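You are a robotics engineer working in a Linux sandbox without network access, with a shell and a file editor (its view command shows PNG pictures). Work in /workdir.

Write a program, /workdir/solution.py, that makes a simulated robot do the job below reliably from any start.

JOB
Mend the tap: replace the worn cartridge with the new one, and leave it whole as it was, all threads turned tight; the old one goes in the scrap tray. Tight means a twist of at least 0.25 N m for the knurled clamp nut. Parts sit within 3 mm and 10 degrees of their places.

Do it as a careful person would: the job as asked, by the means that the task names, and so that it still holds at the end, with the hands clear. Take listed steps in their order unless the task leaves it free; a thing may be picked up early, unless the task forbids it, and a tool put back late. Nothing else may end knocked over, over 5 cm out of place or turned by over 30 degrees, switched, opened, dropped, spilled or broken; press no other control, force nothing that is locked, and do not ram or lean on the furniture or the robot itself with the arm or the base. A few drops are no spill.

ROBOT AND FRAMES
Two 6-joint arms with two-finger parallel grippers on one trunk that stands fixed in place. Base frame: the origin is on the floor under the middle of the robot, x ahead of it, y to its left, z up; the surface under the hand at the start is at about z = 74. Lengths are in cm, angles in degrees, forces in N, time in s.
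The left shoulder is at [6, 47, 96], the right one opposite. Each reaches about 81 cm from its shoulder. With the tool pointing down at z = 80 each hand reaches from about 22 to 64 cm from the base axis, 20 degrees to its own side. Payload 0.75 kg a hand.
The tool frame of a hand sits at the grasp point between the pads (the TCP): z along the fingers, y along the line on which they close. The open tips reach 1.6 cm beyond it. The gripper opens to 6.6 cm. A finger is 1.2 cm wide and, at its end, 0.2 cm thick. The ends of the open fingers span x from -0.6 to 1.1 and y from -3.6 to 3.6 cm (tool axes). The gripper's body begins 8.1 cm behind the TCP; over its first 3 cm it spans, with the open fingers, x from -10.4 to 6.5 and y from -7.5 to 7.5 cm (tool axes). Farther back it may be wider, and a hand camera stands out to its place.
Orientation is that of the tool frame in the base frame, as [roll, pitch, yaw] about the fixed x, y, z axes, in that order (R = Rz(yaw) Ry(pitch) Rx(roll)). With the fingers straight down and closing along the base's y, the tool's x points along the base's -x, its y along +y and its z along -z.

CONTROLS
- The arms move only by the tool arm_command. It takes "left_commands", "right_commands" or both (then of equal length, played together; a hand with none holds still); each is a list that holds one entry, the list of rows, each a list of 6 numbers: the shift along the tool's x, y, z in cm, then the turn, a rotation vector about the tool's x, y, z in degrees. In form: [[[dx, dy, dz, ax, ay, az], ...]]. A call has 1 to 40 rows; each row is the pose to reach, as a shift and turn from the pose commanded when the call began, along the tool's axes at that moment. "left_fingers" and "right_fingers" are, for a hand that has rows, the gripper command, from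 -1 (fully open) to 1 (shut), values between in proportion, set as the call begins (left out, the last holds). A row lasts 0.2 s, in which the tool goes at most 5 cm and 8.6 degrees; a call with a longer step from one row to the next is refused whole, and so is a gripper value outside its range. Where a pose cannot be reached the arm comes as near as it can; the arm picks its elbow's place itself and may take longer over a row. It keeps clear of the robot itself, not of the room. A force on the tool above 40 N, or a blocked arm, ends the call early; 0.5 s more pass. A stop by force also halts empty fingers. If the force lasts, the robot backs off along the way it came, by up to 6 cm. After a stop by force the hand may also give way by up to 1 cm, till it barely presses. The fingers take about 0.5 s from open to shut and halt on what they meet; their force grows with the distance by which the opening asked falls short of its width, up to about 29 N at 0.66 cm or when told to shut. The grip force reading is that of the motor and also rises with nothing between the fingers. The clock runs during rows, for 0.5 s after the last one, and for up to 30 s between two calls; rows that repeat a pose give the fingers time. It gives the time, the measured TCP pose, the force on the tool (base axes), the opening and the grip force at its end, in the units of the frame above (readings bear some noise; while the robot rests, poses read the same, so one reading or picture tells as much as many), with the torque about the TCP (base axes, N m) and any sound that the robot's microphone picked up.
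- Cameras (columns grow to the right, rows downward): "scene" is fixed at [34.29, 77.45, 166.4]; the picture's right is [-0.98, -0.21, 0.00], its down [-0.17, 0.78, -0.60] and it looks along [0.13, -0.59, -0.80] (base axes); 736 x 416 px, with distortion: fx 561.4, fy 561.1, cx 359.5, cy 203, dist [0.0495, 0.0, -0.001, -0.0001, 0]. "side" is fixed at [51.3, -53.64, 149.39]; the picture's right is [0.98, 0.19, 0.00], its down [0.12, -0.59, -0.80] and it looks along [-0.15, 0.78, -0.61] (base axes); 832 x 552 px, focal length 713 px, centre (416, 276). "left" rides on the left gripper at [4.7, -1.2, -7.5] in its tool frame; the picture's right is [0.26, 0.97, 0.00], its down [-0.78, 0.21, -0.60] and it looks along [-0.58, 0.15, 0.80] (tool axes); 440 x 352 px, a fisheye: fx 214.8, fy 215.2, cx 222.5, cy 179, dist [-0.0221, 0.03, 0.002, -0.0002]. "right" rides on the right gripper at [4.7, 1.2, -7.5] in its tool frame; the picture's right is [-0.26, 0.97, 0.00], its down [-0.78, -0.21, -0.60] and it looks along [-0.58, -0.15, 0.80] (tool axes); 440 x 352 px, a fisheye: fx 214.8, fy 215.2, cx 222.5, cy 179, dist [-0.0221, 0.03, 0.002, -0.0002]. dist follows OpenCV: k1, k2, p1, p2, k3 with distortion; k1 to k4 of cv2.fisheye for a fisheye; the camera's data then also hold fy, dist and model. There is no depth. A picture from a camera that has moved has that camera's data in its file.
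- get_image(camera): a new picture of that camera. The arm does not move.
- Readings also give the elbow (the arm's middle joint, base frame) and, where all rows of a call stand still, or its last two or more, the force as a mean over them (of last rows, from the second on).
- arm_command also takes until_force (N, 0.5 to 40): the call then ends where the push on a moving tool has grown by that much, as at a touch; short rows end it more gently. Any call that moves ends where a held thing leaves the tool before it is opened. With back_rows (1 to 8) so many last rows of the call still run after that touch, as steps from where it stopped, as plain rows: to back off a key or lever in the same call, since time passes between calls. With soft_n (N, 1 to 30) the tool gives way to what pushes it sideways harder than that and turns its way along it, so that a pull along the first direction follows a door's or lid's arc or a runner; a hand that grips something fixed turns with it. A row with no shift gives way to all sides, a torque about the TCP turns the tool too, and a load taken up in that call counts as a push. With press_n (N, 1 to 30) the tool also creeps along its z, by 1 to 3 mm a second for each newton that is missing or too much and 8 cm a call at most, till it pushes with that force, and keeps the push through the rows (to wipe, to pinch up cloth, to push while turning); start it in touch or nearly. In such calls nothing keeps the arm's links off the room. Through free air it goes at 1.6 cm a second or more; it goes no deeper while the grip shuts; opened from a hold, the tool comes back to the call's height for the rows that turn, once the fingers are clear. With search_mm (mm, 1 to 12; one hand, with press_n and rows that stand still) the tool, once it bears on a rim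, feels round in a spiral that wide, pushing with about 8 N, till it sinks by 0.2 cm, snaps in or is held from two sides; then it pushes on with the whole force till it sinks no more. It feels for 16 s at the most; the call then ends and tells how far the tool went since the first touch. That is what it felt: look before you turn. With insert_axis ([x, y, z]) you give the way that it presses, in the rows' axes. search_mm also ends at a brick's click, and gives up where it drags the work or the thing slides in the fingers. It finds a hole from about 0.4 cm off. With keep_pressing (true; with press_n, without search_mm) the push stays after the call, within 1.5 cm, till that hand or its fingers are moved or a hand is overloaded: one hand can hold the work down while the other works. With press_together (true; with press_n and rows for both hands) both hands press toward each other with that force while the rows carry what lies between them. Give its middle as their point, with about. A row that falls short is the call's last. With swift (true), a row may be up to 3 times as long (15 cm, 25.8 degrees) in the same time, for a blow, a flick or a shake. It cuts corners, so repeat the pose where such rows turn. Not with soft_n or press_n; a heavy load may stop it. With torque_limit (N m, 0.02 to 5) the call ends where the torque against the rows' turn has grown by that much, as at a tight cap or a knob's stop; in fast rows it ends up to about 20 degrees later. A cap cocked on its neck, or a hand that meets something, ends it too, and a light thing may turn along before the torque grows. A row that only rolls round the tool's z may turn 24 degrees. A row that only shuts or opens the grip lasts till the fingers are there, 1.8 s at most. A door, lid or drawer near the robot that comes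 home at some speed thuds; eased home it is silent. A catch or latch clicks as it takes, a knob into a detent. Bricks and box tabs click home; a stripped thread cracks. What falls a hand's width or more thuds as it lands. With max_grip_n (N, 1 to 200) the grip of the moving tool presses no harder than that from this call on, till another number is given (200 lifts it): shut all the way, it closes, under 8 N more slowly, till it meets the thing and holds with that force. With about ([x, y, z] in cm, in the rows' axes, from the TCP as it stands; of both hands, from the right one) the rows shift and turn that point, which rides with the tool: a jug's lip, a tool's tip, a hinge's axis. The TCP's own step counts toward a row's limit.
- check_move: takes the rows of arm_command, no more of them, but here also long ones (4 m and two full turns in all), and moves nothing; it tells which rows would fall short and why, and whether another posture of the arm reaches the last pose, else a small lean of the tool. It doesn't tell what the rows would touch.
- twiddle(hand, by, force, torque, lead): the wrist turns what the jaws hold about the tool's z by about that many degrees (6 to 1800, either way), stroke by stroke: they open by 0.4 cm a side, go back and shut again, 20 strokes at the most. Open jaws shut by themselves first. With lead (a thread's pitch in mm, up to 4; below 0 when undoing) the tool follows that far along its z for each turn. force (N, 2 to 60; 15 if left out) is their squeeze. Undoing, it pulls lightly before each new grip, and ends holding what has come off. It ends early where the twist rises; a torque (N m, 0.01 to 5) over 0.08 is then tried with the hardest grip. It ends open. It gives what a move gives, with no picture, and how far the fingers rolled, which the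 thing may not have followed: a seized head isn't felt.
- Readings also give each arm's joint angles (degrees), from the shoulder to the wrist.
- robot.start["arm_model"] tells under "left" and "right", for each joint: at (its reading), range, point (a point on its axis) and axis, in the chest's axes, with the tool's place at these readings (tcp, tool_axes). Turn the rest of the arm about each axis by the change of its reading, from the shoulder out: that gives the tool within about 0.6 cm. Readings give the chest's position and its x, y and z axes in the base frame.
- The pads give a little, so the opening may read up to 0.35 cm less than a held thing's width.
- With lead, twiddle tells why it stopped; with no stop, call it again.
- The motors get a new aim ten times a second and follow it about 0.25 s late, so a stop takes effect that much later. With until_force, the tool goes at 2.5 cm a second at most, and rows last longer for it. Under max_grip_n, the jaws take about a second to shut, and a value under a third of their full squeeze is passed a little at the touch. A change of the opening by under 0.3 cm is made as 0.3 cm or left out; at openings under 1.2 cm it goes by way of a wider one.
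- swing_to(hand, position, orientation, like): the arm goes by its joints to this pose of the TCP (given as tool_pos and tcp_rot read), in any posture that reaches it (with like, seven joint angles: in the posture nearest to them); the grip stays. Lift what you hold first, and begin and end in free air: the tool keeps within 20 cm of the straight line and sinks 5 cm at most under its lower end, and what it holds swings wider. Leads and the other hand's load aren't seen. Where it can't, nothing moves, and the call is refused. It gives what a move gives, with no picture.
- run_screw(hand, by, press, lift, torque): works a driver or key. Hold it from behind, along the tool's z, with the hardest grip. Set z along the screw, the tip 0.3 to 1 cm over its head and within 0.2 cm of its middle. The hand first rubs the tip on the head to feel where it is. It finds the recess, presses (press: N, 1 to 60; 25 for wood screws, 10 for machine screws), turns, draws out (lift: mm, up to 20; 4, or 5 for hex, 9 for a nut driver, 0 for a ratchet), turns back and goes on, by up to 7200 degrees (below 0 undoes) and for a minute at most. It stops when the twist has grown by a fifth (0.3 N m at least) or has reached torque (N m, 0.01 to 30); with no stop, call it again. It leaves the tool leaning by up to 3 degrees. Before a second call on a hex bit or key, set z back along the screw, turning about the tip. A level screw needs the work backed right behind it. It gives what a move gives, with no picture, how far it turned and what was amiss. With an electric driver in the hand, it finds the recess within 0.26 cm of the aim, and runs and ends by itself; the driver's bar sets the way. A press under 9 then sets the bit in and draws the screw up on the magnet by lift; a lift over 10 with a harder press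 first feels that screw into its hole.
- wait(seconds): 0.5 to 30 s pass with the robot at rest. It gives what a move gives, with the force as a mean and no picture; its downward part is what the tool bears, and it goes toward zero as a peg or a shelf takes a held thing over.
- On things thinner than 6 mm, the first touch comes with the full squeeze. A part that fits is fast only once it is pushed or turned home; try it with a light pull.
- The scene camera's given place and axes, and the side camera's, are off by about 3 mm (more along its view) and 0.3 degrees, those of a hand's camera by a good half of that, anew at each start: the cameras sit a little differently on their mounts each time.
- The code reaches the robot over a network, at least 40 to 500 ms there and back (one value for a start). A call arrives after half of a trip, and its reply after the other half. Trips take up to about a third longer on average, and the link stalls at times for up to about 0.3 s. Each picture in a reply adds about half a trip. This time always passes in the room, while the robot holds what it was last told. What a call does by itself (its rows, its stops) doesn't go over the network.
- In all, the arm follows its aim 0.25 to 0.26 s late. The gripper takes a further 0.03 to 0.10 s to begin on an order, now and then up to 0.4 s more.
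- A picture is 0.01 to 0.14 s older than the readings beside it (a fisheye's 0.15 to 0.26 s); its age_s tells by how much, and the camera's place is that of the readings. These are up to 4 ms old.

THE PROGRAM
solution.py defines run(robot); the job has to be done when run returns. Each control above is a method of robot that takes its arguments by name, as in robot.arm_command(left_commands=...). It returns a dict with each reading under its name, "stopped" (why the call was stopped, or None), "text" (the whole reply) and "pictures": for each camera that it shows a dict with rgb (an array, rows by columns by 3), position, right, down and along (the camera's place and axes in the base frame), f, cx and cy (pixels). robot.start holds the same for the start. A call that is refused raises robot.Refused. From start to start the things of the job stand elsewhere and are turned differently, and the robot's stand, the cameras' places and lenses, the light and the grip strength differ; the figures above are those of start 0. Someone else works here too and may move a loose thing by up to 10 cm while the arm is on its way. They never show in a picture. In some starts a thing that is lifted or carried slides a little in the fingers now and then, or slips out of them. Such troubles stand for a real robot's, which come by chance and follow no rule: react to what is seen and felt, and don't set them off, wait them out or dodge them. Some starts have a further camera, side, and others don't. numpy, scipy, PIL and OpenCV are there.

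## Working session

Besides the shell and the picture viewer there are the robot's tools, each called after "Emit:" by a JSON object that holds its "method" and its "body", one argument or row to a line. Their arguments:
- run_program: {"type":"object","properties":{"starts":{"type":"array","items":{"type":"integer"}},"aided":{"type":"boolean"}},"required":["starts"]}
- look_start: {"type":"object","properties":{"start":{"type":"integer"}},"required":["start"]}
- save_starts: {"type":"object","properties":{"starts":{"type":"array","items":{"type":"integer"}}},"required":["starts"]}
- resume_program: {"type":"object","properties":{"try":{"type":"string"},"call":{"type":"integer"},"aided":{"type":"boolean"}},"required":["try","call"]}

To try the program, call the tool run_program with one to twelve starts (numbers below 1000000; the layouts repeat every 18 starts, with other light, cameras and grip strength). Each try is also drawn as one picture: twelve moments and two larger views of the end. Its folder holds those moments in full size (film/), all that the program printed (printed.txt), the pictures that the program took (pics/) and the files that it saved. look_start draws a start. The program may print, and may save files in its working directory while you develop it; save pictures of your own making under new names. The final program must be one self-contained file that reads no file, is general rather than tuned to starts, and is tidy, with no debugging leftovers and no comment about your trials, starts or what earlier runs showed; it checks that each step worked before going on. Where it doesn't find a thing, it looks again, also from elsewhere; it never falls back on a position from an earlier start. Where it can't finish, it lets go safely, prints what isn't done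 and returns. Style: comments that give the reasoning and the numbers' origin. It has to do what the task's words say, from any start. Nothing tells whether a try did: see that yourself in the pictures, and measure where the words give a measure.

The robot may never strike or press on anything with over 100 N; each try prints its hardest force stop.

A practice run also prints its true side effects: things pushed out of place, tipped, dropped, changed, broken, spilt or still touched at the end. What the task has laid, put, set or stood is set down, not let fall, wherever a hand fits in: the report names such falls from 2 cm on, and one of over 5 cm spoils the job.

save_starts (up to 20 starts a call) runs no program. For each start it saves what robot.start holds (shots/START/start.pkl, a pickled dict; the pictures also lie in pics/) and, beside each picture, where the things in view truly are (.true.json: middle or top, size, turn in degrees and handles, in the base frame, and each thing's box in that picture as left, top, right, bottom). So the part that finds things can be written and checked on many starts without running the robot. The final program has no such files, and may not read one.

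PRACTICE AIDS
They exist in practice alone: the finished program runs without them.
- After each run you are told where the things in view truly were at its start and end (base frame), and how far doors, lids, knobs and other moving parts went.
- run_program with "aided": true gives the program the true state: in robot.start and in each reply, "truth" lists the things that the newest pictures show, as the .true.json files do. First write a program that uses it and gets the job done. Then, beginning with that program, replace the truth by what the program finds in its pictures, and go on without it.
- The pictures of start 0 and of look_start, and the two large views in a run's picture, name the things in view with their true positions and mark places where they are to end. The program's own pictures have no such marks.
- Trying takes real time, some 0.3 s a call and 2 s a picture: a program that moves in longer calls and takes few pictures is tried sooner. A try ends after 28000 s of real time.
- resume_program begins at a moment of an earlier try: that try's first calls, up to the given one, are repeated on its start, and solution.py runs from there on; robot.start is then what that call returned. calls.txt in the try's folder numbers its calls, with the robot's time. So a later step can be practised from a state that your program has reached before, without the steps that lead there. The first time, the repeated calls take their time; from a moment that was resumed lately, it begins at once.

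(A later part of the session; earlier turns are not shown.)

View /workdir/v/a.png

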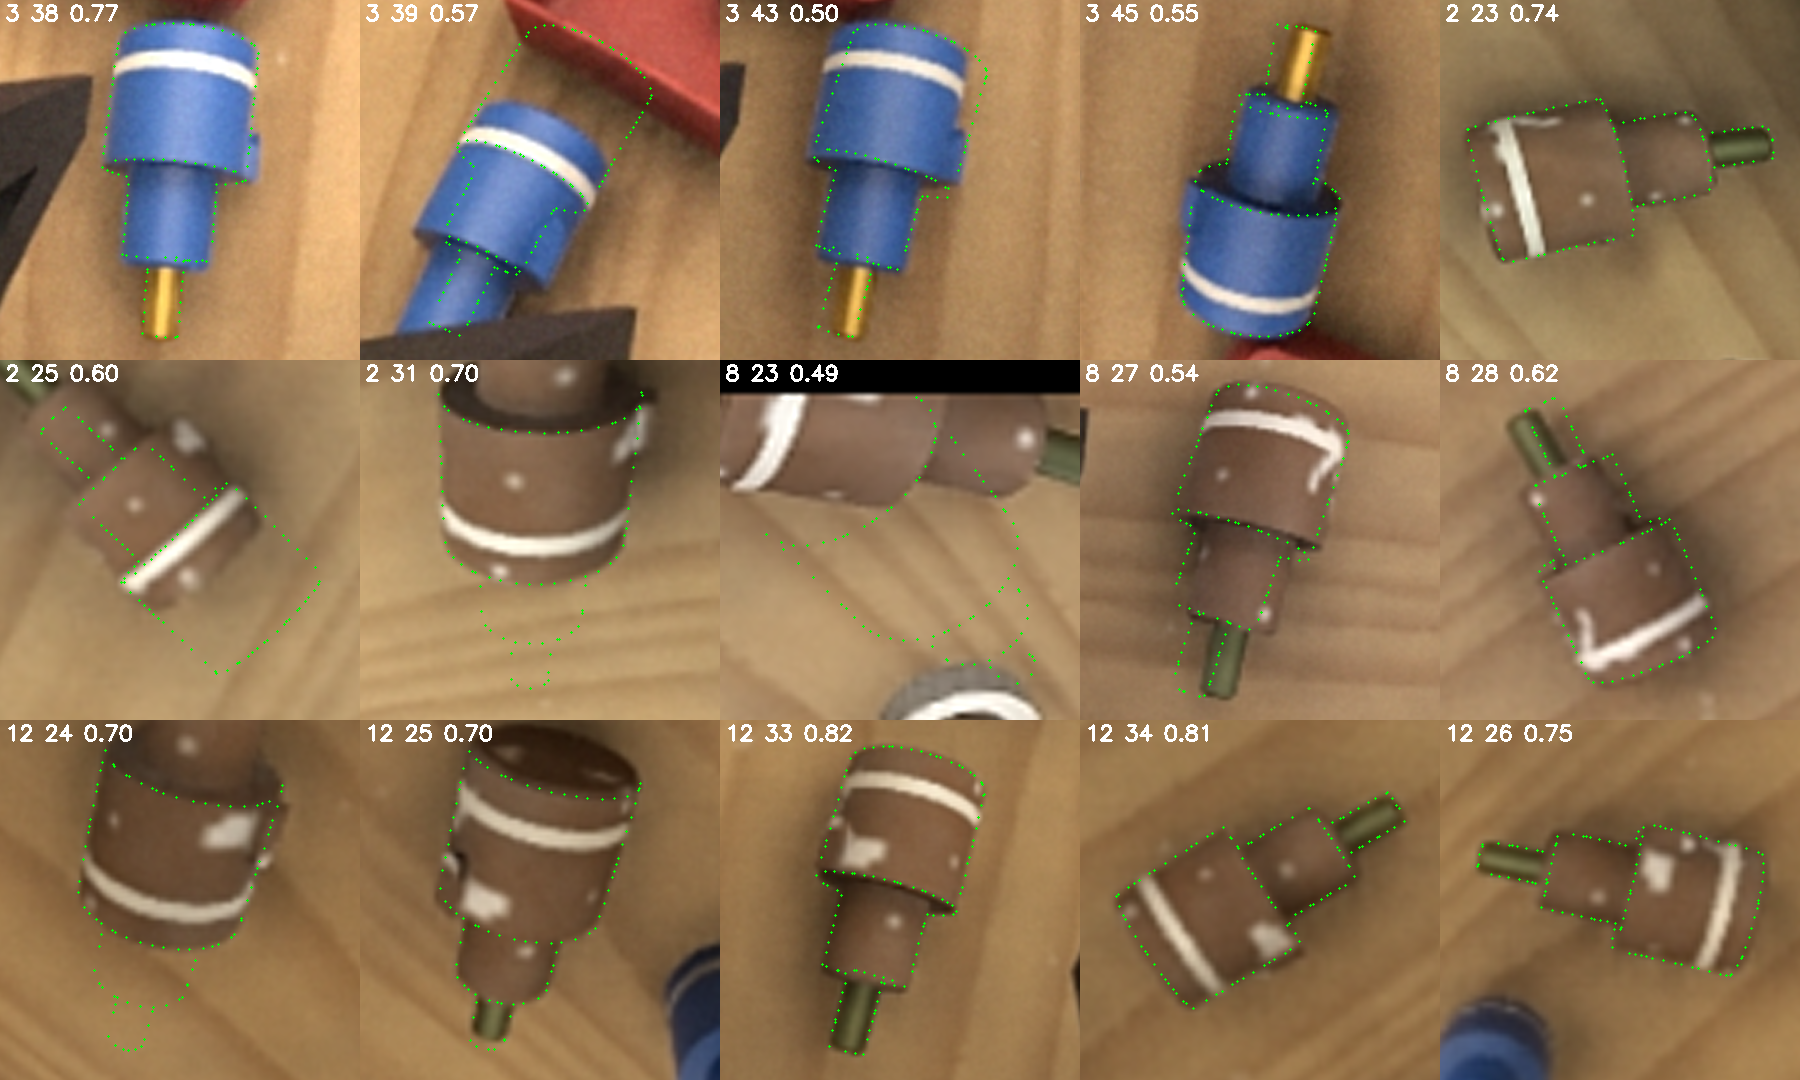

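```bash
cd /workdir && wc -l src/*.py && cat src/a_head.py src/b_camera.py src/c_bench.py
```

```text
   95 src/a_head.py
  143 src/b_camera.py
  158 src/c_bench.py
  259 src/d_hand.py
  112 src/e_find.py
  258 src/f_part.py
  620 src/h_job.py
 1645 total
"""Replace the worn cartridge of a mixer tap.

The leaflet gives the stack from below: cartridge (lug in the notch), pressure ring, clamp nut,
shroud, lever (over the spout).  The left hand takes the stack off, stands the parts on the
bench and puts them back.  A cartridge that lies, or has to go, beyond its reach is passed on
by way of a spot on the bench that both hands reach.

The fits leave under a millimetre of play, while the arms' readings are off by millimetres and
degrees.  So the true pose of a hand is measured: the grain of the bench, seen by the fixed
camera, is a map, and each picture of a hand's camera is matched to it.  All places below are
in that map's frame (close to the base frame), in cm and degrees.
"""
import contextlib
import copy
import functools
import itertools

import cv2
import numpy as np
from scipy.ndimage import gaussian_filter1d, map_coordinates, median_filter, uniform_filter1d
from scipy.optimize import least_squares
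from scipy.spatial.transform import Rotation

BENCH_Z = 74.0
COLLAR_Z = BENCH_Z + 12.5       # the rim of the brass collar that takes the cartridge
UP = np.array([0.0, 0.0, 1.0])


class Trouble(Exception):
    """A step did not work and cannot be put right."""


class Mishap(Trouble):
    """A part slipped or would not go in; the step may be tried again."""


# ---------------------------------------------------------------------------------------------
# Geometry
# ---------------------------------------------------------------------------------------------

def turn(vector):
    """Rotation matrix of a rotation vector in degrees."""
    return Rotation.from_rotvec(np.array(vector, float), degrees=True).as_matrix()


def turn_of(matrix):
    """Rotation vector, in degrees, of a rotation matrix."""
    return Rotation.from_matrix(matrix).as_rotvec(degrees=True)


def unit(v):
    return v / (np.linalg.norm(v, axis=-1, keepdims=True) + 1e-12)


def swing(a, b):
    """The smallest rotation that takes direction a to direction b."""
    axis = np.cross(a, b)
    return turn(unit(axis) * np.degrees(np.arctan2(np.linalg.norm(axis), np.dot(a, b))))


def angle_between(a, b):
    return np.degrees(np.arccos(np.clip(np.dot(unit(a), unit(b)), -1, 1)))


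def wrap(angle):
    return (angle + 180) % 360 - 180


def bearing(v):
    return np.degrees(np.arctan2(v[1], v[0]))


def heading(angle):
    return np.array([np.cos(np.radians(angle)), np.sin(np.radians(angle)), 0.0])


def at_height(place, z):
    return np.array([place[0], place[1], z], float)


def apart(a, b):
    """Level distance between two places."""
    return float(np.hypot(a[0] - b[0], a[1] - b[1]))


def upright(R):
    """The orientation with its z axis set vertical."""
    return swing(R[:, 2], UP) @ R


def tool_rot(yaw, lean=0.0):
    """Fingers down, leaning ahead by `lean`.  At yaw 0 the camera is on the robot's side."""
    return turn([0, 0, yaw]) @ turn([0, -lean, 0]) @ np.diag([-1.0, 1.0, -1.0])


# ---------------------------------------------------------------------------------------------
# Pictures
# ---------------------------------------------------------------------------------------------

def blur(image, sigma):
    return cv2.GaussianBlur(image, (0, 0), sigma)


def disc(radius):
    return cv2.getStructuringElement(cv2.MORPH_ELLIPSE, (2 * int(radius) + 1,) * 2)


class View:
    """One picture, with the lens and the pose (p, R) of its camera."""

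    def __init__(self, picture):
        self.rgb = np.asarray(picture["rgb"])
        self.height, self.width = self.rgb.shape[:2]
        self.p = np.array(picture["position"], float)
        u, _, vt = np.linalg.svd(np.array([picture[k] for k in ("right", "down", "along")]).T)
        self.R = u @ vt
        self.focal = np.array([picture["f"], picture.get("fy", picture["f"])], float)
        self.centre = np.array([picture["cx"], picture["cy"]], float)
        self.fisheye = picture.get("model") == "fisheye"
        self.k = np.array(picture.get("dist", np.zeros(5)), float)
        self._tint = None

    def placed(self, p, R):
        """The same picture with another pose of the camera."""
        other = copy.copy(self)
        other.p, other.R = np.array(p, float), R
        return other

    def _bend(self, theta):
        t, k = theta ** 2, self.k
        return 1 + t * (k[0] + t * (k[1] + t * (k[2] + t * k[3])))

    def _distort(self, a, b):
        k, r2 = self.k, a * a + b * b
        gain = 1 + r2 * (k[0] + r2 * (k[1] + r2 * k[4]))
        return (a * gain + 2 * k[2] * a * b + k[3] * (r2 + 2 * a * a),
                b * gain + k[2] * (r2 + 2 * b * b) + 2 * k[3] * a * b)

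    def project(self, points):
        q = (np.asarray(points, float) - self.p) @ self.R
        x, y, z = q[..., 0], q[..., 1], q[..., 2]
        if self.fisheye:
            r = np.hypot(x, y) + 1e-9
            theta = np.arctan2(r, z)
            gain = theta * self._bend(theta) / r
            a, b = x * gain, y * gain
        else:
            z = np.maximum(z, 1e-3)
            a, b = self._distort(x / z, y / z)
        return np.stack([a, b], -1) * self.focal + self.centre

    def rays(self, pixels):
        q = (np.asarray(pixels, float) - self.centre) / self.focal
        a, b = q[..., 0], q[..., 1]
        if self.fisheye:
            r = theta = np.hypot(a, b) + 1e-9
            for _ in range(6):
                theta = r / self._bend(theta)
            rays = np.stack([np.sin(theta) * a / r, np.sin(theta) * b / r, np.cos(theta)], -1)
        else:
            x, y = a, b
            for _ in range(6):
                da, db = self._distort(x, y)
                x, y = x + a - da, y + b - db
            rays = unit(np.stack([x, y, np.ones_like(x)], -1))
        return rays @ self.R.T

    def hit(self, pixels, z):
        """Where the rays of these pixels meet the level z (far away, if they don't)."""
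        d = self.rays(pixels)
        return self.p + d * ((z - self.p[2]) / np.minimum(d[..., 2:], -1e-3))

    def pixels(self):
        return np.stack(np.meshgrid(np.arange(self.width), np.arange(self.height)), -1)

    def shows(self, pixels, margin=3):
        """Whether pixels lie in the picture; a fisheye's corners are dark from 1.09 f on."""
        u, v = pixels[..., 0], pixels[..., 1]
        inside = (u > margin) & (u < self.width - margin) & (v > margin) & (v < self.height - margin)
        if self.fisheye:
            inside &= np.linalg.norm((pixels - self.centre) / self.focal, axis=-1) < 1.06
        return inside

    def sample(self, image, points, how=cv2.INTER_LINEAR):
        """The values of an image of this view at a 2-D array of points."""
        uv = self.project(points).astype(np.float32)
        return cv2.remap(image, uv[..., 0], uv[..., 1], how)

    def tint(self):
        """Redness log(r/g), yellowness log(g/b) and lightness log(g), less those of the bench.

        Measured against the bench, they don't depend on the camera's gain or colour cast.
        """
        if self._tint is None:
            log = np.log(blur(self.rgb.astype(np.float32), 0.7) + 4)
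            tint = np.dstack([log[..., 0] - log[..., 1], log[..., 1] - log[..., 2], log[..., 1]])
            spot = self.hit(self.pixels(), BENCH_Z)
            near = (np.abs(spot[..., 0] - 43) < 25) & (np.abs(spot[..., 1] - 15) < 50)
            warm = tint[near & (tint[..., 0] > 0.03) & (tint[..., 1] > 0.1) & (tint[..., 2] > np.log(50))]
            if len(warm) < 500:
                warm = tint.reshape(-1, 3)
            # The bench has the commonest of the warm colours.
            counts, reds, yellows = np.histogram2d(warm[:, 0], warm[:, 1], 50)
            i, j = np.unravel_index(blur(counts, 1.5).argmax(), counts.shape)
            wood = warm[np.hypot(warm[:, 0] - reds[i], (warm[:, 1] - yellows[j]) / 2) < 0.08]
            self._tint = tint - np.median(wood if len(wood) else warm, 0)
        return self._tint


def level_grid(centre, z, half, step):
    """A square of points at the level z; rows run along x, columns along y."""
    s = np.arange(-round(half / step), round(half / step) + 1) * step
    x, y = np.meshgrid(centre[0] + s, centre[1] + s, indexing="ij")
    return np.dstack([x, y, np.full_like(x, z)])


def find_edges(view, image, points, tangents, reach, signed=False):
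    """Look across the picture of a contour, `reach` pixels to either side, for the best edge.

    Gives the edges' pixels, the contour's normals and the edges' steepness.  With `signed`,
    only edges count that get lighter toward the contour's left.
    """
    uv = view.project(points)
    along = unit(view.project(points + 1e-3 * tangents) - uv)
    normal = np.c_[along[:, 1], -along[:, 0]]
    s = np.arange(-reach - 2, reach + 2.01, 0.25)
    line = uv[:, None] + s[None, :, None] * normal[:, None]
    slopes = np.array([gaussian_filter1d(map_coordinates(
        channel, [line[..., 1], line[..., 0]], order=1, mode="nearest"), 3, axis=1, order=1) * 4
        for channel in np.moveaxis(np.atleast_3d(image), 2, 0)])
    steep = slopes.mean(0) if signed else np.sqrt((slopes ** 2).mean(0))
    # Only true peaks count, and of two like ones the nearer.
    peak = (steep >= np.roll(steep, 1, 1)) & (steep > np.roll(steep, -1, 1)) & (np.abs(s) <= reach)
    best = (steep * peak * (1 - 0.5 * (s / reach) ** 2)).argmax(1)
    rows = np.arange(len(uv))
    return uv + s[best, None] * normal, normal, (steep * peak)[rows, best] * view.shows(uv)


# ---------------------------------------------------------------------------------------------
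# The bench as a map
# ---------------------------------------------------------------------------------------------

def band_pass(image, mask, fine, coarse):
    """Keep the detail between two scales (pixels), from the masked pixels alone."""
    def mean(sigma):
        return blur(image * mask, sigma) / (blur(mask, sigma) + 1e-4)
    return (mean(fine) - mean(coarse)) * mask


class Bench:
    """The grain of the bench from above, and the matching of pictures to it."""

    STEP = 0.125                # cm a cell: about a hand camera's pixel from working height

    def __init__(self):
        x, y = np.meshgrid(np.arange(16, 92, self.STEP), np.arange(-44, 76, self.STEP), indexing="ij")
        self.points = np.dstack([x, y, np.full_like(x, BENCH_Z)])
        self.views = []
        self.hidden = np.zeros((0, 4))      # balls (x, y, z, radius) that may mirror the wood
        self.rebuild()

    def wood(self, view):
        """The picture's log lightness, and the mask of what has the bench's colour."""
        red, yellow, light = np.moveaxis(view.tint(), 2, 0)
        rays = view.rays(view.pixels())
        usable = (light > -0.9) & (rays[..., 2] < -0.3) & view.shows(view.pixels(), 1)
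        plain = usable & (np.abs(red) < 0.1) & (np.abs(yellow) < 0.2)
        # Knots are redder, as the tap's block is, but under 4.5 cm across.
        brown = usable & ~plain & (red > 0) & (red < 0.4) & (np.abs(yellow) < 0.25)
        count, labels, stats, middles = cv2.connectedComponentsWithStats((~plain).astype(np.uint8))
        size = stats[:, 2:4].max(1) * np.linalg.norm(view.hit(middles, BENCH_Z) - view.p, axis=1)
        share = np.bincount(labels.ravel(), brown.ravel(), count) / np.maximum(stats[:, 4], 1)
        mask = plain | ((size / view.focal[0] < 4.5) & (share > 0.95))[labels]
        for ball in self.hidden:
            way = ball[:3] - view.p
            mask &= rays @ unit(way) < np.sqrt(max(0, 1 - ball[3] ** 2 / (way @ way)))
        return (np.log(view.rgb.astype(np.float32).mean(2) + 4),
                cv2.erode(mask.astype(np.uint8), disc(2)).astype(np.float32))

    @staticmethod
    def flatten(view, image, mask, points):
        return (view.sample(image, points, cv2.INTER_CUBIC),
                (view.sample(mask, points) > 0.99).astype(np.float32))

    def rebuild(self):
        views, self.views = self.views, []
        self.total = np.zeros(self.points.shape[:2], np.float32)
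        self.weight = np.zeros_like(self.total)
        for view in views:
            self.add(view)

    def add(self, view):
        """Blend a picture of known pose into the map; finer pixels count for more."""
        image, mask = self.flatten(view, *self.wood(view), self.points)
        distance = np.linalg.norm(self.points - view.p, axis=2)
        cells_a_pixel = distance ** 2 / (view.p[2] - BENCH_Z) / view.focal[0] / self.STEP
        weight = (mask / (1 + cells_a_pixel ** 2)).astype(np.float32)
        self.total += weight * band_pass(image, mask, 0.3, 2.0 / self.STEP)
        self.weight += weight
        self.views.append(view)

    def rescale(self, factor, about):
        """Stretch the map's frame about a point of the bench."""
        self.views = [v.placed(about + factor * (v.p - about), v.R) for v in self.views]
        self.rebuild()

    def is_bare(self, place, radius):
        """Whether the pictures showed nothing but wood round this place."""
        near = np.hypot(self.points[..., 0] - place[0], self.points[..., 1] - place[1]) < radius
        return near.any() and (self.weight[near] > 0).mean() > 0.97

    def shows_taken(self, view, place, radius):
        """Whether a picture shows something other than wood on much of the square round a place."""
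        square = level_grid(place, BENCH_Z, radius, 0.25)
        wood = self.flatten(view, *self.wood(view), square)[1]
        return np.mean(view.shows(view.project(square), 5) & (wood == 0)) > 0.4

    def _layer(self, view, skip):
        """The part of the map that a camera may see, with every skip-th cell."""
        reach = 1.5 * (view.p[2] - BENCH_Z) + 4
        middle = view.hit(view.centre, BENCH_Z) * 0.5 + view.p * 0.5
        if not view.fisheye:
            middle, reach = self.points.mean((0, 1)), 100
        low, high = [np.maximum(0, (middle[:2] + d - self.points[0, 0, :2]) / self.STEP).astype(int)
                     for d in (-reach, reach)]
        part = np.s_[low[0]:high[0]:skip, low[1]:high[1]:skip]
        grain = self.total / (self.weight + 1e-9)
        return (self.points[part], blur(grain, 0.4 * skip)[part],
                (self.weight[part] > 0).astype(np.float32))

    def _refine(self, view, picture, layer, scales, rounds, prior):
        """Gauss-Newton on the camera's pose; gives the view and the grains' correlation."""
        points, grain, known = layer
        cell = points[1, 0, 0] - points[0, 0, 0]
        image = blur(picture[0], 0.4 * cell / self.STEP)
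        start, stiffness = prior
        score = 0.0
        for _ in range(rounds):
            seen, mask = self.flatten(view, image, picture[1], points)
            mask *= known
            ok = cv2.erode(mask, disc(1)) > 0
            if ok.sum() * cell ** 2 < 60:       # less than 60 cm2 of common wood says nothing
                return view, 0.0
            a, b = [band_pass(g, mask, scales[0] / cell, scales[1] / cell) for g in (seen, grain)]
            a, b = a / a[ok].std(), b / b[ok].std()
            dx, dy = [g[ok] for g in np.gradient((a + b) / 2, cell)]
            ray = points[ok] - view.p
            pull = np.c_[dx, dy, -(dx * ray[:, 0] + dy * ray[:, 1]) / ray[:, 2]]
            jacobian = np.c_[pull, np.radians(np.cross(ray, pull))]
            misfit = (a - b)[ok]
            spread = 1.48 * np.median(np.abs(misfit)) + 0.05
            # Steep rays count most; misfits are alike over about 1 cm2, which makes one sample.
            weight = unit(ray)[:, 2] ** 2 / (1 + (misfit / (1.5 * spread)) ** 2) * (cell / spread) ** 2
            drift = np.r_[view.p - start.p, turn_of(view.R @ start.R.T)]
            step = 1.2 * np.linalg.solve(jacobian.T @ (jacobian * weight[:, None]) + np.diag(stiffness),
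                                         jacobian.T @ (weight * misfit) - stiffness * drift)
            view = view.placed(view.p + step[:3], turn(step[3:]) @ view.R)
            score = np.average(a[ok] * b[ok], weights=weight) / np.sqrt(
                np.average(a[ok] ** 2, weights=weight) * np.average(b[ok] ** 2, weights=weight))
            if np.abs(step).max() < 0.08 * cell:
                break
        return view, score

    def _guesses(self, view, picture, layer, spread):
        """The best few poses among tilts of up to `spread` degrees, each at its best shift."""
        points, grain, known = layer
        cell, slack = points[1, 0, 0] - points[0, 0, 0], 5
        target = np.pad(band_pass(grain, known, 0.6, 2.5 / cell), slack)
        image, found = blur(picture[0], 1.6), []
        tilts = np.arange(-spread, spread + 0.1, 2.0)
        for tilt in [(a, b, c) for a in tilts for b in tilts for c in (-3, 0, 3)]:
            guess = view.placed(view.p, turn(tilt) @ view.R)
            seen, mask = self.flatten(guess, image, picture[1], points)
            seen = np.clip(band_pass(seen, mask * known, 0.6, 2.5 / cell), -0.06, 0.06)
            match = cv2.matchTemplate(target, seen, cv2.TM_CCORR) / (np.linalg.norm(seen) + 1e-6)
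            i, j = np.unravel_index(match.argmax(), match.shape)
            found.append((match.max(), guess.placed(view.p + cell * np.array([i - slack, j - slack, 0]),
                                                    guess.R)))
        return [guess for _, guess in sorted(found, key=lambda f: -f[0])[:5]]

    def match(self, view, cm, degrees):
        """The view with its true pose, given one that is good to about so many cm and degrees.

        Also gives the correlation of the picture with the map: about 0.9 where they fit.
        """
        picture = self.wood(view)
        prior = view, 1 / np.repeat([cm, degrees], 3) ** 2.0
        coarse = self._layer(view, 4)
        guesses = self._guesses(view, picture, coarse, 2 * round(degrees)) if degrees >= 2 else [view]
        view, score = max((self._refine(g, picture, coarse, (0.5, 2.5), 8, prior) for g in guesses),
                          key=lambda found: found[1])
        for skip, scales in ((2, (0.25, 1.2)), (1, (0.15, 0.8)))[:2 if view.fisheye else 1]:
            view, score = self._refine(view, picture, self._layer(view, skip), scales, 7, prior)
        return view, score
```

```bash
cd /workdir && cat src/d_hand.py src/e_find.py
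```

```text
# ---------------------------------------------------------------------------------------------
# A hand
# ---------------------------------------------------------------------------------------------

class Hand:
    """One arm with its gripper and camera.  p and R are the tool's true pose."""

    OPEN = 6.6
    TRAVEL_Z = 96.0     # a cartridge hanging from here passes 4 cm over the tap's collar
    # The outline of the +y fingertip, open, as the hand's camera sees it (tool axes).
    FINGERTIP = np.array([[1.04, 4.32, 0.38], [0.91, 3.3, 1.65], [-0.09, 3.27, 1.58], [-0.85, 3.5, -0.51]])

    def __init__(self, robot, side, bench):
        self.robot, self.side, self.bench = robot, side, bench
        self.shoulder = np.array([6.0, 47.0 if side == "left" else -47.0, 96.0])
        self._take(robot.start)
        self.aim_p, self.aim_R = self.sagless(self.read_p, self.read_R)     # the commanded pose
        self.shift, self.twist = np.zeros(3), np.eye(3)         # the true pose less the one read
        self.matched_at, self.score = None, 0.0
        self.part, self.grasp, self.lean = None, None, 0        # what it holds, and how
        self.home = np.array([28.0, 1.05 * self.shoulder[1], 104.0])
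        view = View(robot.start["pictures"][side])
        self.mount_R = self.read_R.T @ view.R
        self.mount = self._find_mount(view.placed(self.read_R.T @ (view.p - self.read_p), self.mount_R))

    def _take(self, reply):
        def reading(name):
            return np.array(reply[f"{self.side}_{name}"], float)
        self.read_p = reading("tool_pos")
        self.read_R = Rotation.from_euler("xyz", reading("tcp_rot"), degrees=True).as_matrix()
        self.force, self.moment = reading("contact_force"), reading("moment")
        self.width = float(reading("width"))
        self.joints = reading("joint angles")
        # The roll of forearm and wrist together: about the tool's yaw, counted from the arm's line.
        self.wrist = (self.joints[4] + self.joints[6]) * (1 if self.side == "left" else -1)
        self.stopped = reply.get("stopped")

    def _find_mount(self, view):
        """The camera's true place on the gripper, from the dark fingertips in its picture."""
        points, tangents = [], []
        for side in (-1, 1):
            corners = self.FINGERTIP * [1, side, 1]
            for a, b in zip(corners, corners[1:]):
                points += [a + t * (b - a) for t in np.linspace(0.15, 0.85, 8)]
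                tangents += [side * (a - b)] * 8
        points, tangents = np.array(points), np.array(tangents)
        grey, given = view.rgb.astype(float).mean(2), view.p
        for reach in (10, 5, 3):
            edges, normals, _ = find_edges(view, grey, points, tangents, reach, signed=True)

            def misfit(p):
                off = ((view.placed(p, view.R).project(points) - edges) * normals).sum(1)
                return np.r_[off, p - given]
            view = view.placed(least_squares(misfit, view.p, loss="cauchy", f_scale=0.5).x, view.R)
        return view.p

    @property
    def p(self):
        return self.read_p + self.shift

    @property
    def R(self):
        return self.twist @ self.read_R

    def azimuth(self, place):
        """The direction in which the arm reaches out for a place: the middle of the wrist's yaw."""
        return bearing(place - self.shoulder)

    def facing(self, place, lean):
        """The yaw for working at a place: along the arm's line, as a rule.

        Near by, a leaning hand would line up with the forearm, which is the wrist's dead point.
        """
        azimuth = self.azimuth(place)
        return azimuth - np.copysign(30, azimuth) * (lean > 20 and apart(place, self.shoulder) < 62)

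    def reaches(self, p, R):
        """The wrist lies 20 cm behind the tool point, and gets 60.6 cm from the shoulder."""
        return np.linalg.norm(p - 20 * R[:, 2] - self.shoulder) < 59.5

    def sagless(self, p, R):
        """The command that holds a pose: the arm's weight bends the shoulder, 1.3 degrees at 50 cm."""
        raised = turn(np.cross(p - self.shoulder, UP) * 1.3 / 50)
        return self.shoulder + raised @ (p - self.shoulder), raised @ R

    def within_reach(self, p, R):
        """A point, drawn toward the shoulder as far as the arm needs."""
        while not self.reaches(p, R) and apart(p, self.shoulder) > 30:
            p = p - 0.25 * heading(self.azimuth(p))
        return p

    def overhead(self, place, R):
        """The point at travelling height over a place, or the nearest that the arm reaches."""
        return self.within_reach(at_height(place, max(place[2], self.TRAVEL_Z)), R)

    # -- holding ------------------------------------------------------------------------------

    def hold(self, part):
        """Note the part's pose in the tool's frame."""
        self.part, self.grasp = part, (self.R.T @ (part.foot - self.p), self.R.T @ part.R)

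    def load(self):
        """The pose of the held part, if it still sits in the fingers as last noted."""
        return self.p + self.R @ self.grasp[0], self.R @ self.grasp[1]

    def yaw_for(self, direction):
        """The yaw at which the held part's x axis has this bearing."""
        return direction - bearing(tool_rot(0) @ self.grasp[1][:, 0])

    def carrying_to(self, foot, yaw, axis=UP):
        """The tool's pose, at about this yaw, that gives the held part this foot and axis."""
        R = tool_rot(yaw, self.lean)
        R = swing(R @ self.grasp[1][:, 2], axis) @ R
        return foot - R @ self.grasp[0], R

    # -- seeing -------------------------------------------------------------------------------

    def look(self, learn=False):
        """Take a picture, and measure the hand's true pose by it; `learn` adds it to the map."""
        picture = self.robot.get_image(camera=self.side)["pictures"][self.side]
        view = View(picture).placed(self.p + self.R @ self.mount, self.R @ self.mount_R)
        # The readings' error changes by about 0.3 cm and 1 degree over 10 cm.
        way = 100 if self.matched_at is None else np.linalg.norm(self.read_p - self.matched_at)
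        cm, degrees = min(1.5, 0.1 + 0.03 * way), min(3, 0.6 + 0.07 * way)
        found, self.score = self.bench.match(view, cm, degrees)
        if self.score < 0.6 and degrees < 2:
            found, self.score = self.bench.match(view, 0.6, 2)
        if self.score < 0.6:
            return view
        R = found.R @ self.mount_R.T
        self.twist, self.shift = R @ self.read_R.T, found.p - R @ self.mount - self.read_p
        self.matched_at = self.read_p
        if learn and self.score > 0.8:
            self.bench.add(found)
        return found

    # -- moving -------------------------------------------------------------------------------

    def _command(self, rows, **options):
        """Play rows, and keep track of the commanded pose."""
        rows = [[float(v) for v in row] for row in rows]
        reply = self.robot.arm_command(**{f"{self.side}_commands": [rows]}, **options)
        self._take(reply)
        self.aim_p = self.aim_p + self.aim_R @ rows[-1][:3]
        self.aim_R = self.aim_R @ turn(rows[-1][3:])
        # A stop, or a pose out of reach, makes where the arm got to the commanded pose.
        if self.stopped or "out of reach" in reply["text"]:
            self.aim_p, self.aim_R = self.read_p, self.read_R
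        if self.part and (self.width < self.part.width - 0.5 or "left the tool" in str(self.stopped)):
            raise Mishap(f"the {self.part.name} slipped")

    def press(self, force, seconds, way=-UP, **options):
        """Creep straight down (or up) till the hand pushes with this force; then stop pushing."""
        try:
            self._command([np.zeros(6)] * round(seconds / 0.2), press_n=force,
                          insert_axis=(self.aim_R.T @ way).tolist(), **options)
        finally:
            self.anchor()

    def anchor(self):
        """Command the measured pose anew, for pressing has moved the command by an unknown way."""
        p, R = self.sagless(self.read_p, self.read_R)
        self._take(self.robot.swing_to(
            hand=self.side, position=p.tolist(), like=self.joints.tolist(),
            orientation=Rotation.from_matrix(R).as_euler("xyz", degrees=True).tolist()))
        self.aim_p, self.aim_R = p, R

    def nudge(self, shift, rotation=(0, 0, 0)):
        """Shift and turn the commanded pose (base axes), at most 2.5 cm and 8 degrees a row."""
        row = np.r_[self.aim_R.T @ shift, self.aim_R.T @ rotation]
        count = int(min(39, 1 + 1.58 * max(np.linalg.norm(shift) / 2.5, np.linalg.norm(rotation) / 8)))
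        eased = (1 - np.cos(np.pi * np.arange(1, count + 1) / count)) / 2
        self._command([row * part for part in np.r_[eased, 1]])

    def roll(self, angle, rise=0.0, pace=20, **options):
        """Turn the last joint alone; counter-clockwise from above counts positive."""
        count = int(min(39, np.ceil(abs(angle) / pace)))
        row = np.array([0, 0, -rise, 0, 0, -angle])
        self._command([row * min(1, (i + 1) / count) for i in range(count + 1)], **options)

    def aim_at(self, p, R):
        """Command a pose as it is, without regard to where the hand has got to."""
        p, R = self.sagless(p - self.shift, self.twist.T @ R)
        self.nudge(p - self.aim_p, turn_of(R @ self.aim_R.T))

    def relax(self):
        """Command the pose that the hand is in, so that it neither pushes nor springs off."""
        self.aim_at(self.p, self.R)

    def shut(self, force=200):
        self._command([np.zeros(6)] * 2, max_grip_n=force, **{f"{self.side}_fingers": 1})

    def open(self, width=OPEN):
        """Open the fingers; a jolt halts them, so the order may have to be repeated."""
        self.part = None
        for _ in range(4):
            self._command([np.zeros(6)] * 2, **{f"{self.side}_fingers": 1 - 2 * width / self.OPEN})
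            if self.width > width - 0.3 and not self.stopped:
                return
        raise Trouble(f"the {self.side} gripper does not open")

    def move(self, p, R):
        """Go straight to a pose through free air, to within the joints' friction (1 to 4 cm)."""
        # A big change of yaw has to go the way round that the wrist's stops allow.
        wrist = wrap(bearing(R[:, 1]) - 90 - self.azimuth(p))
        if abs(wrist - self.wrist) > 100:
            self.roll(np.clip(wrist, -160, 160) - self.wrist)
        self.aim_at(p, R)
        if self.stopped or np.linalg.norm(p - self.p) > 7:
            raise Trouble(f"the {self.side} arm did not get through")

    def correct(self, p, R):
        """Add the pose's error to the command.  Repeated, this works through the friction."""
        self.nudge(p - self.p, turn_of(self.twist.T @ R @ self.read_R.T))

    def lift(self, z):
        """Rise to about this height; friction holds a rising hand back by 1 to 4 cm."""
        z = min(z, self.TRAVEL_Z - 1)
        for _ in range(3):
            if self.p[2] < z - 1:
                self.nudge(self.within_reach(at_height(self.p, z + 1), self.R) - self.p)

    def travel(self, p, R):
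        """Go over everything to a pose."""
        if apart(p, self.p) > 2.5 or np.linalg.norm(turn_of(R @ self.R.T)) > 20:
            if self.p[2] < self.TRAVEL_Z - 2:
                self.move(self.overhead(at_height(self.p, self.TRAVEL_Z + 1), self.R), self.R)
            if np.linalg.norm(self.overhead(p, R) - p) > 0.5:
                self.move(self.overhead(p, R), R)
        self.move(p, R)

    def descend(self, p, R):
        """Go down to a grasp in steps, each of which corrects the sideways error.

        Gives False if something holds the hand up before it gets there.  The force reading is
        mostly friction, which swings by 5 N, so only its growth since the last free step counts.
        """
        free = None
        for _ in range(20):
            z, left = self.p[2], self.p[2] - p[2]
            if left < 0.04:
                return True
            asked = min(max(0.8, left / 3), left + 0.02)
            # From 2.8 cm down the open fingers pass the shroud, with 0.5 cm to spare.
            if left > 2.8 and abs(R[:, 1] @ (p - self.p)) > 0.25:
                asked = np.clip(left - 3.4, 0, asked)
            self.correct(at_height(p, z - asked), R)
            if z - self.p[2] > 0.6 * asked:
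                free = self.force[2] if free is None else min(self.force[2], free + 1)
            if self.stopped or self.force[2] > 8 + (5 if free is None else free):
                break
        return self.p[2] < p[2] + 0.4

    def park(self):
        """Out of the other arm's way and of the fixed camera's view."""
        if np.linalg.norm(self.p - self.home) > 5:
            self.travel(self.home, tool_rot(0))


# ---------------------------------------------------------------------------------------------
# Finding things by their colours (as tints, so against the bench; grey is -0.2, -0.33)
# ---------------------------------------------------------------------------------------------

def is_block(red, yellow, light):
    return (red > 0.09) & (red < 0.38) & (yellow > -0.08) & (light < -0.25) & (light > -1.2)


def is_tray(red, yellow, light):
    return (red > 0.3) & (yellow < -0.05) & (light > -1.6)


def is_blue(red, yellow, light):
    return (red < -0.36) & (yellow < -0.6)


def is_wood(red, yellow, light):
    return (np.abs(red) < 0.1) & (np.abs(yellow) < 0.2) & (light > -0.9)


def colour_map(view, colour, grid):
    """The share of that colour at the points of a level grid."""
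    mask = colour(*np.moveaxis(view.tint(), 2, 0)) & view.shows(view.pixels(), 0)
    return view.sample(mask.astype(np.float32), grid)


def find_block(view):
    """The middle of the brown block that bears the tap (3 cm high, 10 by 14), or None."""
    grid = level_grid([47, 15], BENCH_Z + 3, 30, 0.25)
    brown = colour_map(view, is_block, grid)
    i, j = np.unravel_index(blur(brown, 16).argmax(), brown.shape)
    brown = cv2.morphologyEx(brown * (np.linalg.norm(grid - grid[i, j], axis=2) < 13), cv2.MORPH_OPEN, disc(3))
    if brown.sum() / 16 < 50:       # cm2; the tap itself hides a third of the block
        return None
    return at_height(cv2.minAreaRect(grid[brown > 0.5][:, :2].astype(np.float32))[0], BENCH_Z)


def find_tray(view, near, reach):
    """The middle of the red tray (12 by 10, 2.5 high) within `reach` of a place, or None.

    The rectangle is sought that holds the most red and the least wood, so it may be partly hidden.
    """
    cell = 0.25
    grid = level_grid(near, BENCH_Z + 1.5, reach + 8, cell)
    votes = (colour_map(view, is_tray, grid) - colour_map(view, is_wood, grid)) * cell ** 2
    square = level_grid((0, 0), 0, 8, cell)
    areas = np.max([cv2.filter2D(votes, -1, np.float32(
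        (np.abs(square @ heading(a)) < 6) & (np.abs(square @ heading(a + 90)) < 5)))
        for a in range(0, 180, 6)], axis=0)
    if areas.max() < 55:            # cm2, of 120
        return None
    return at_height(grid[areas > areas.max() - 2].mean(0), BENCH_Z)


def find_blue(view, near, reach):
    """The foot of the blue cartridge within `reach` of a place, or None.

    It is blue from 1 to 4.5 cm over the bench and, unlike the leaflet's print, stands on wood.
    """
    cell = 0.25
    levels = [level_grid(near, BENCH_Z + z, reach + 5, cell) for z in (0, 1.5, 3, 4.5)]
    blue = np.mean([blur(colour_map(view, is_blue, grid), 0.6 / cell) for grid in levels[1:]], axis=0)
    score = blue * (blur(colour_map(view, is_wood, levels[0]), 3 / cell) > 0.25)
    if score.max() < 0.45:
        return None
    return levels[0][np.unravel_index(score.argmax(), score.shape)]


def find_dots(view, near, reach):
    """The pixels of the red and the blue dot on a lever whose top is near this place, or None.

    The dots are 0.6 cm across and 1.2 cm apart.  Differences of the colour channels show them
    alike whether the chrome round them mirrors something dark or light.
    """
    r, g, b = np.moveaxis(view.rgb.astype(np.float32), 2, 0)
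    strengths, cell = (r - 2 * g + b, b - r), 0.075
    grid = level_grid(near, near[2], reach + 1.5, cell)
    red, blue = [blur(s, 0.15 / cell) - blur(s, 0.5 / cell)
                 for s in (view.sample(strength, grid) for strength in strengths)]
    best = 0, None
    for angle in range(0, 360, 10):
        step = heading(angle)[:2] * DOT_GAP / cell
        both = np.minimum(red, cv2.warpAffine(blue, np.c_[np.eye(2), -step[::-1]], blue.shape[::-1]))
        at = np.unravel_index(both.argmax(), both.shape)
        if both[at] > best[0]:
            best = both[at], grid[at] + np.outer([0, DOT_GAP], heading(angle))
    if best[0] < 6:                 # grey levels; the dots give 15 to 50, the rest under 4
        return None
    pixels, found = view.pixels(), []
    for strength, place in zip(strengths, best[1]):
        uv = view.project(place)
        for _ in range(3):
            size = np.linalg.norm(pixels - uv, axis=2) * np.linalg.norm(place - view.p) / view.focal[0]
            floor = np.median(strength[(size > 0.45) & (size < 0.7)])
            weight = strength[size < 0.55] - floor
            weight = np.clip(weight / weight.max(), 0.3, 0.7) - 0.3
            uv = weight @ pixels[size < 0.55] / weight.sum()
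        found.append(uv)
    return np.array(found)


def meet(origins, directions):
    """The point nearest to some rays, and how far the worst of them passes by it."""
    across = np.eye(3) - directions[:, :, None] * directions[:, None, :]
    point = np.linalg.solve(across.sum(0), np.einsum("nij,nj->i", across, origins))
    return point, np.linalg.norm(np.einsum("nij,nj->ni", across, point - origins), axis=1).max()


DOT_GAP = 1.2
LEVER_TOP = BENCH_Z + 17.5
```

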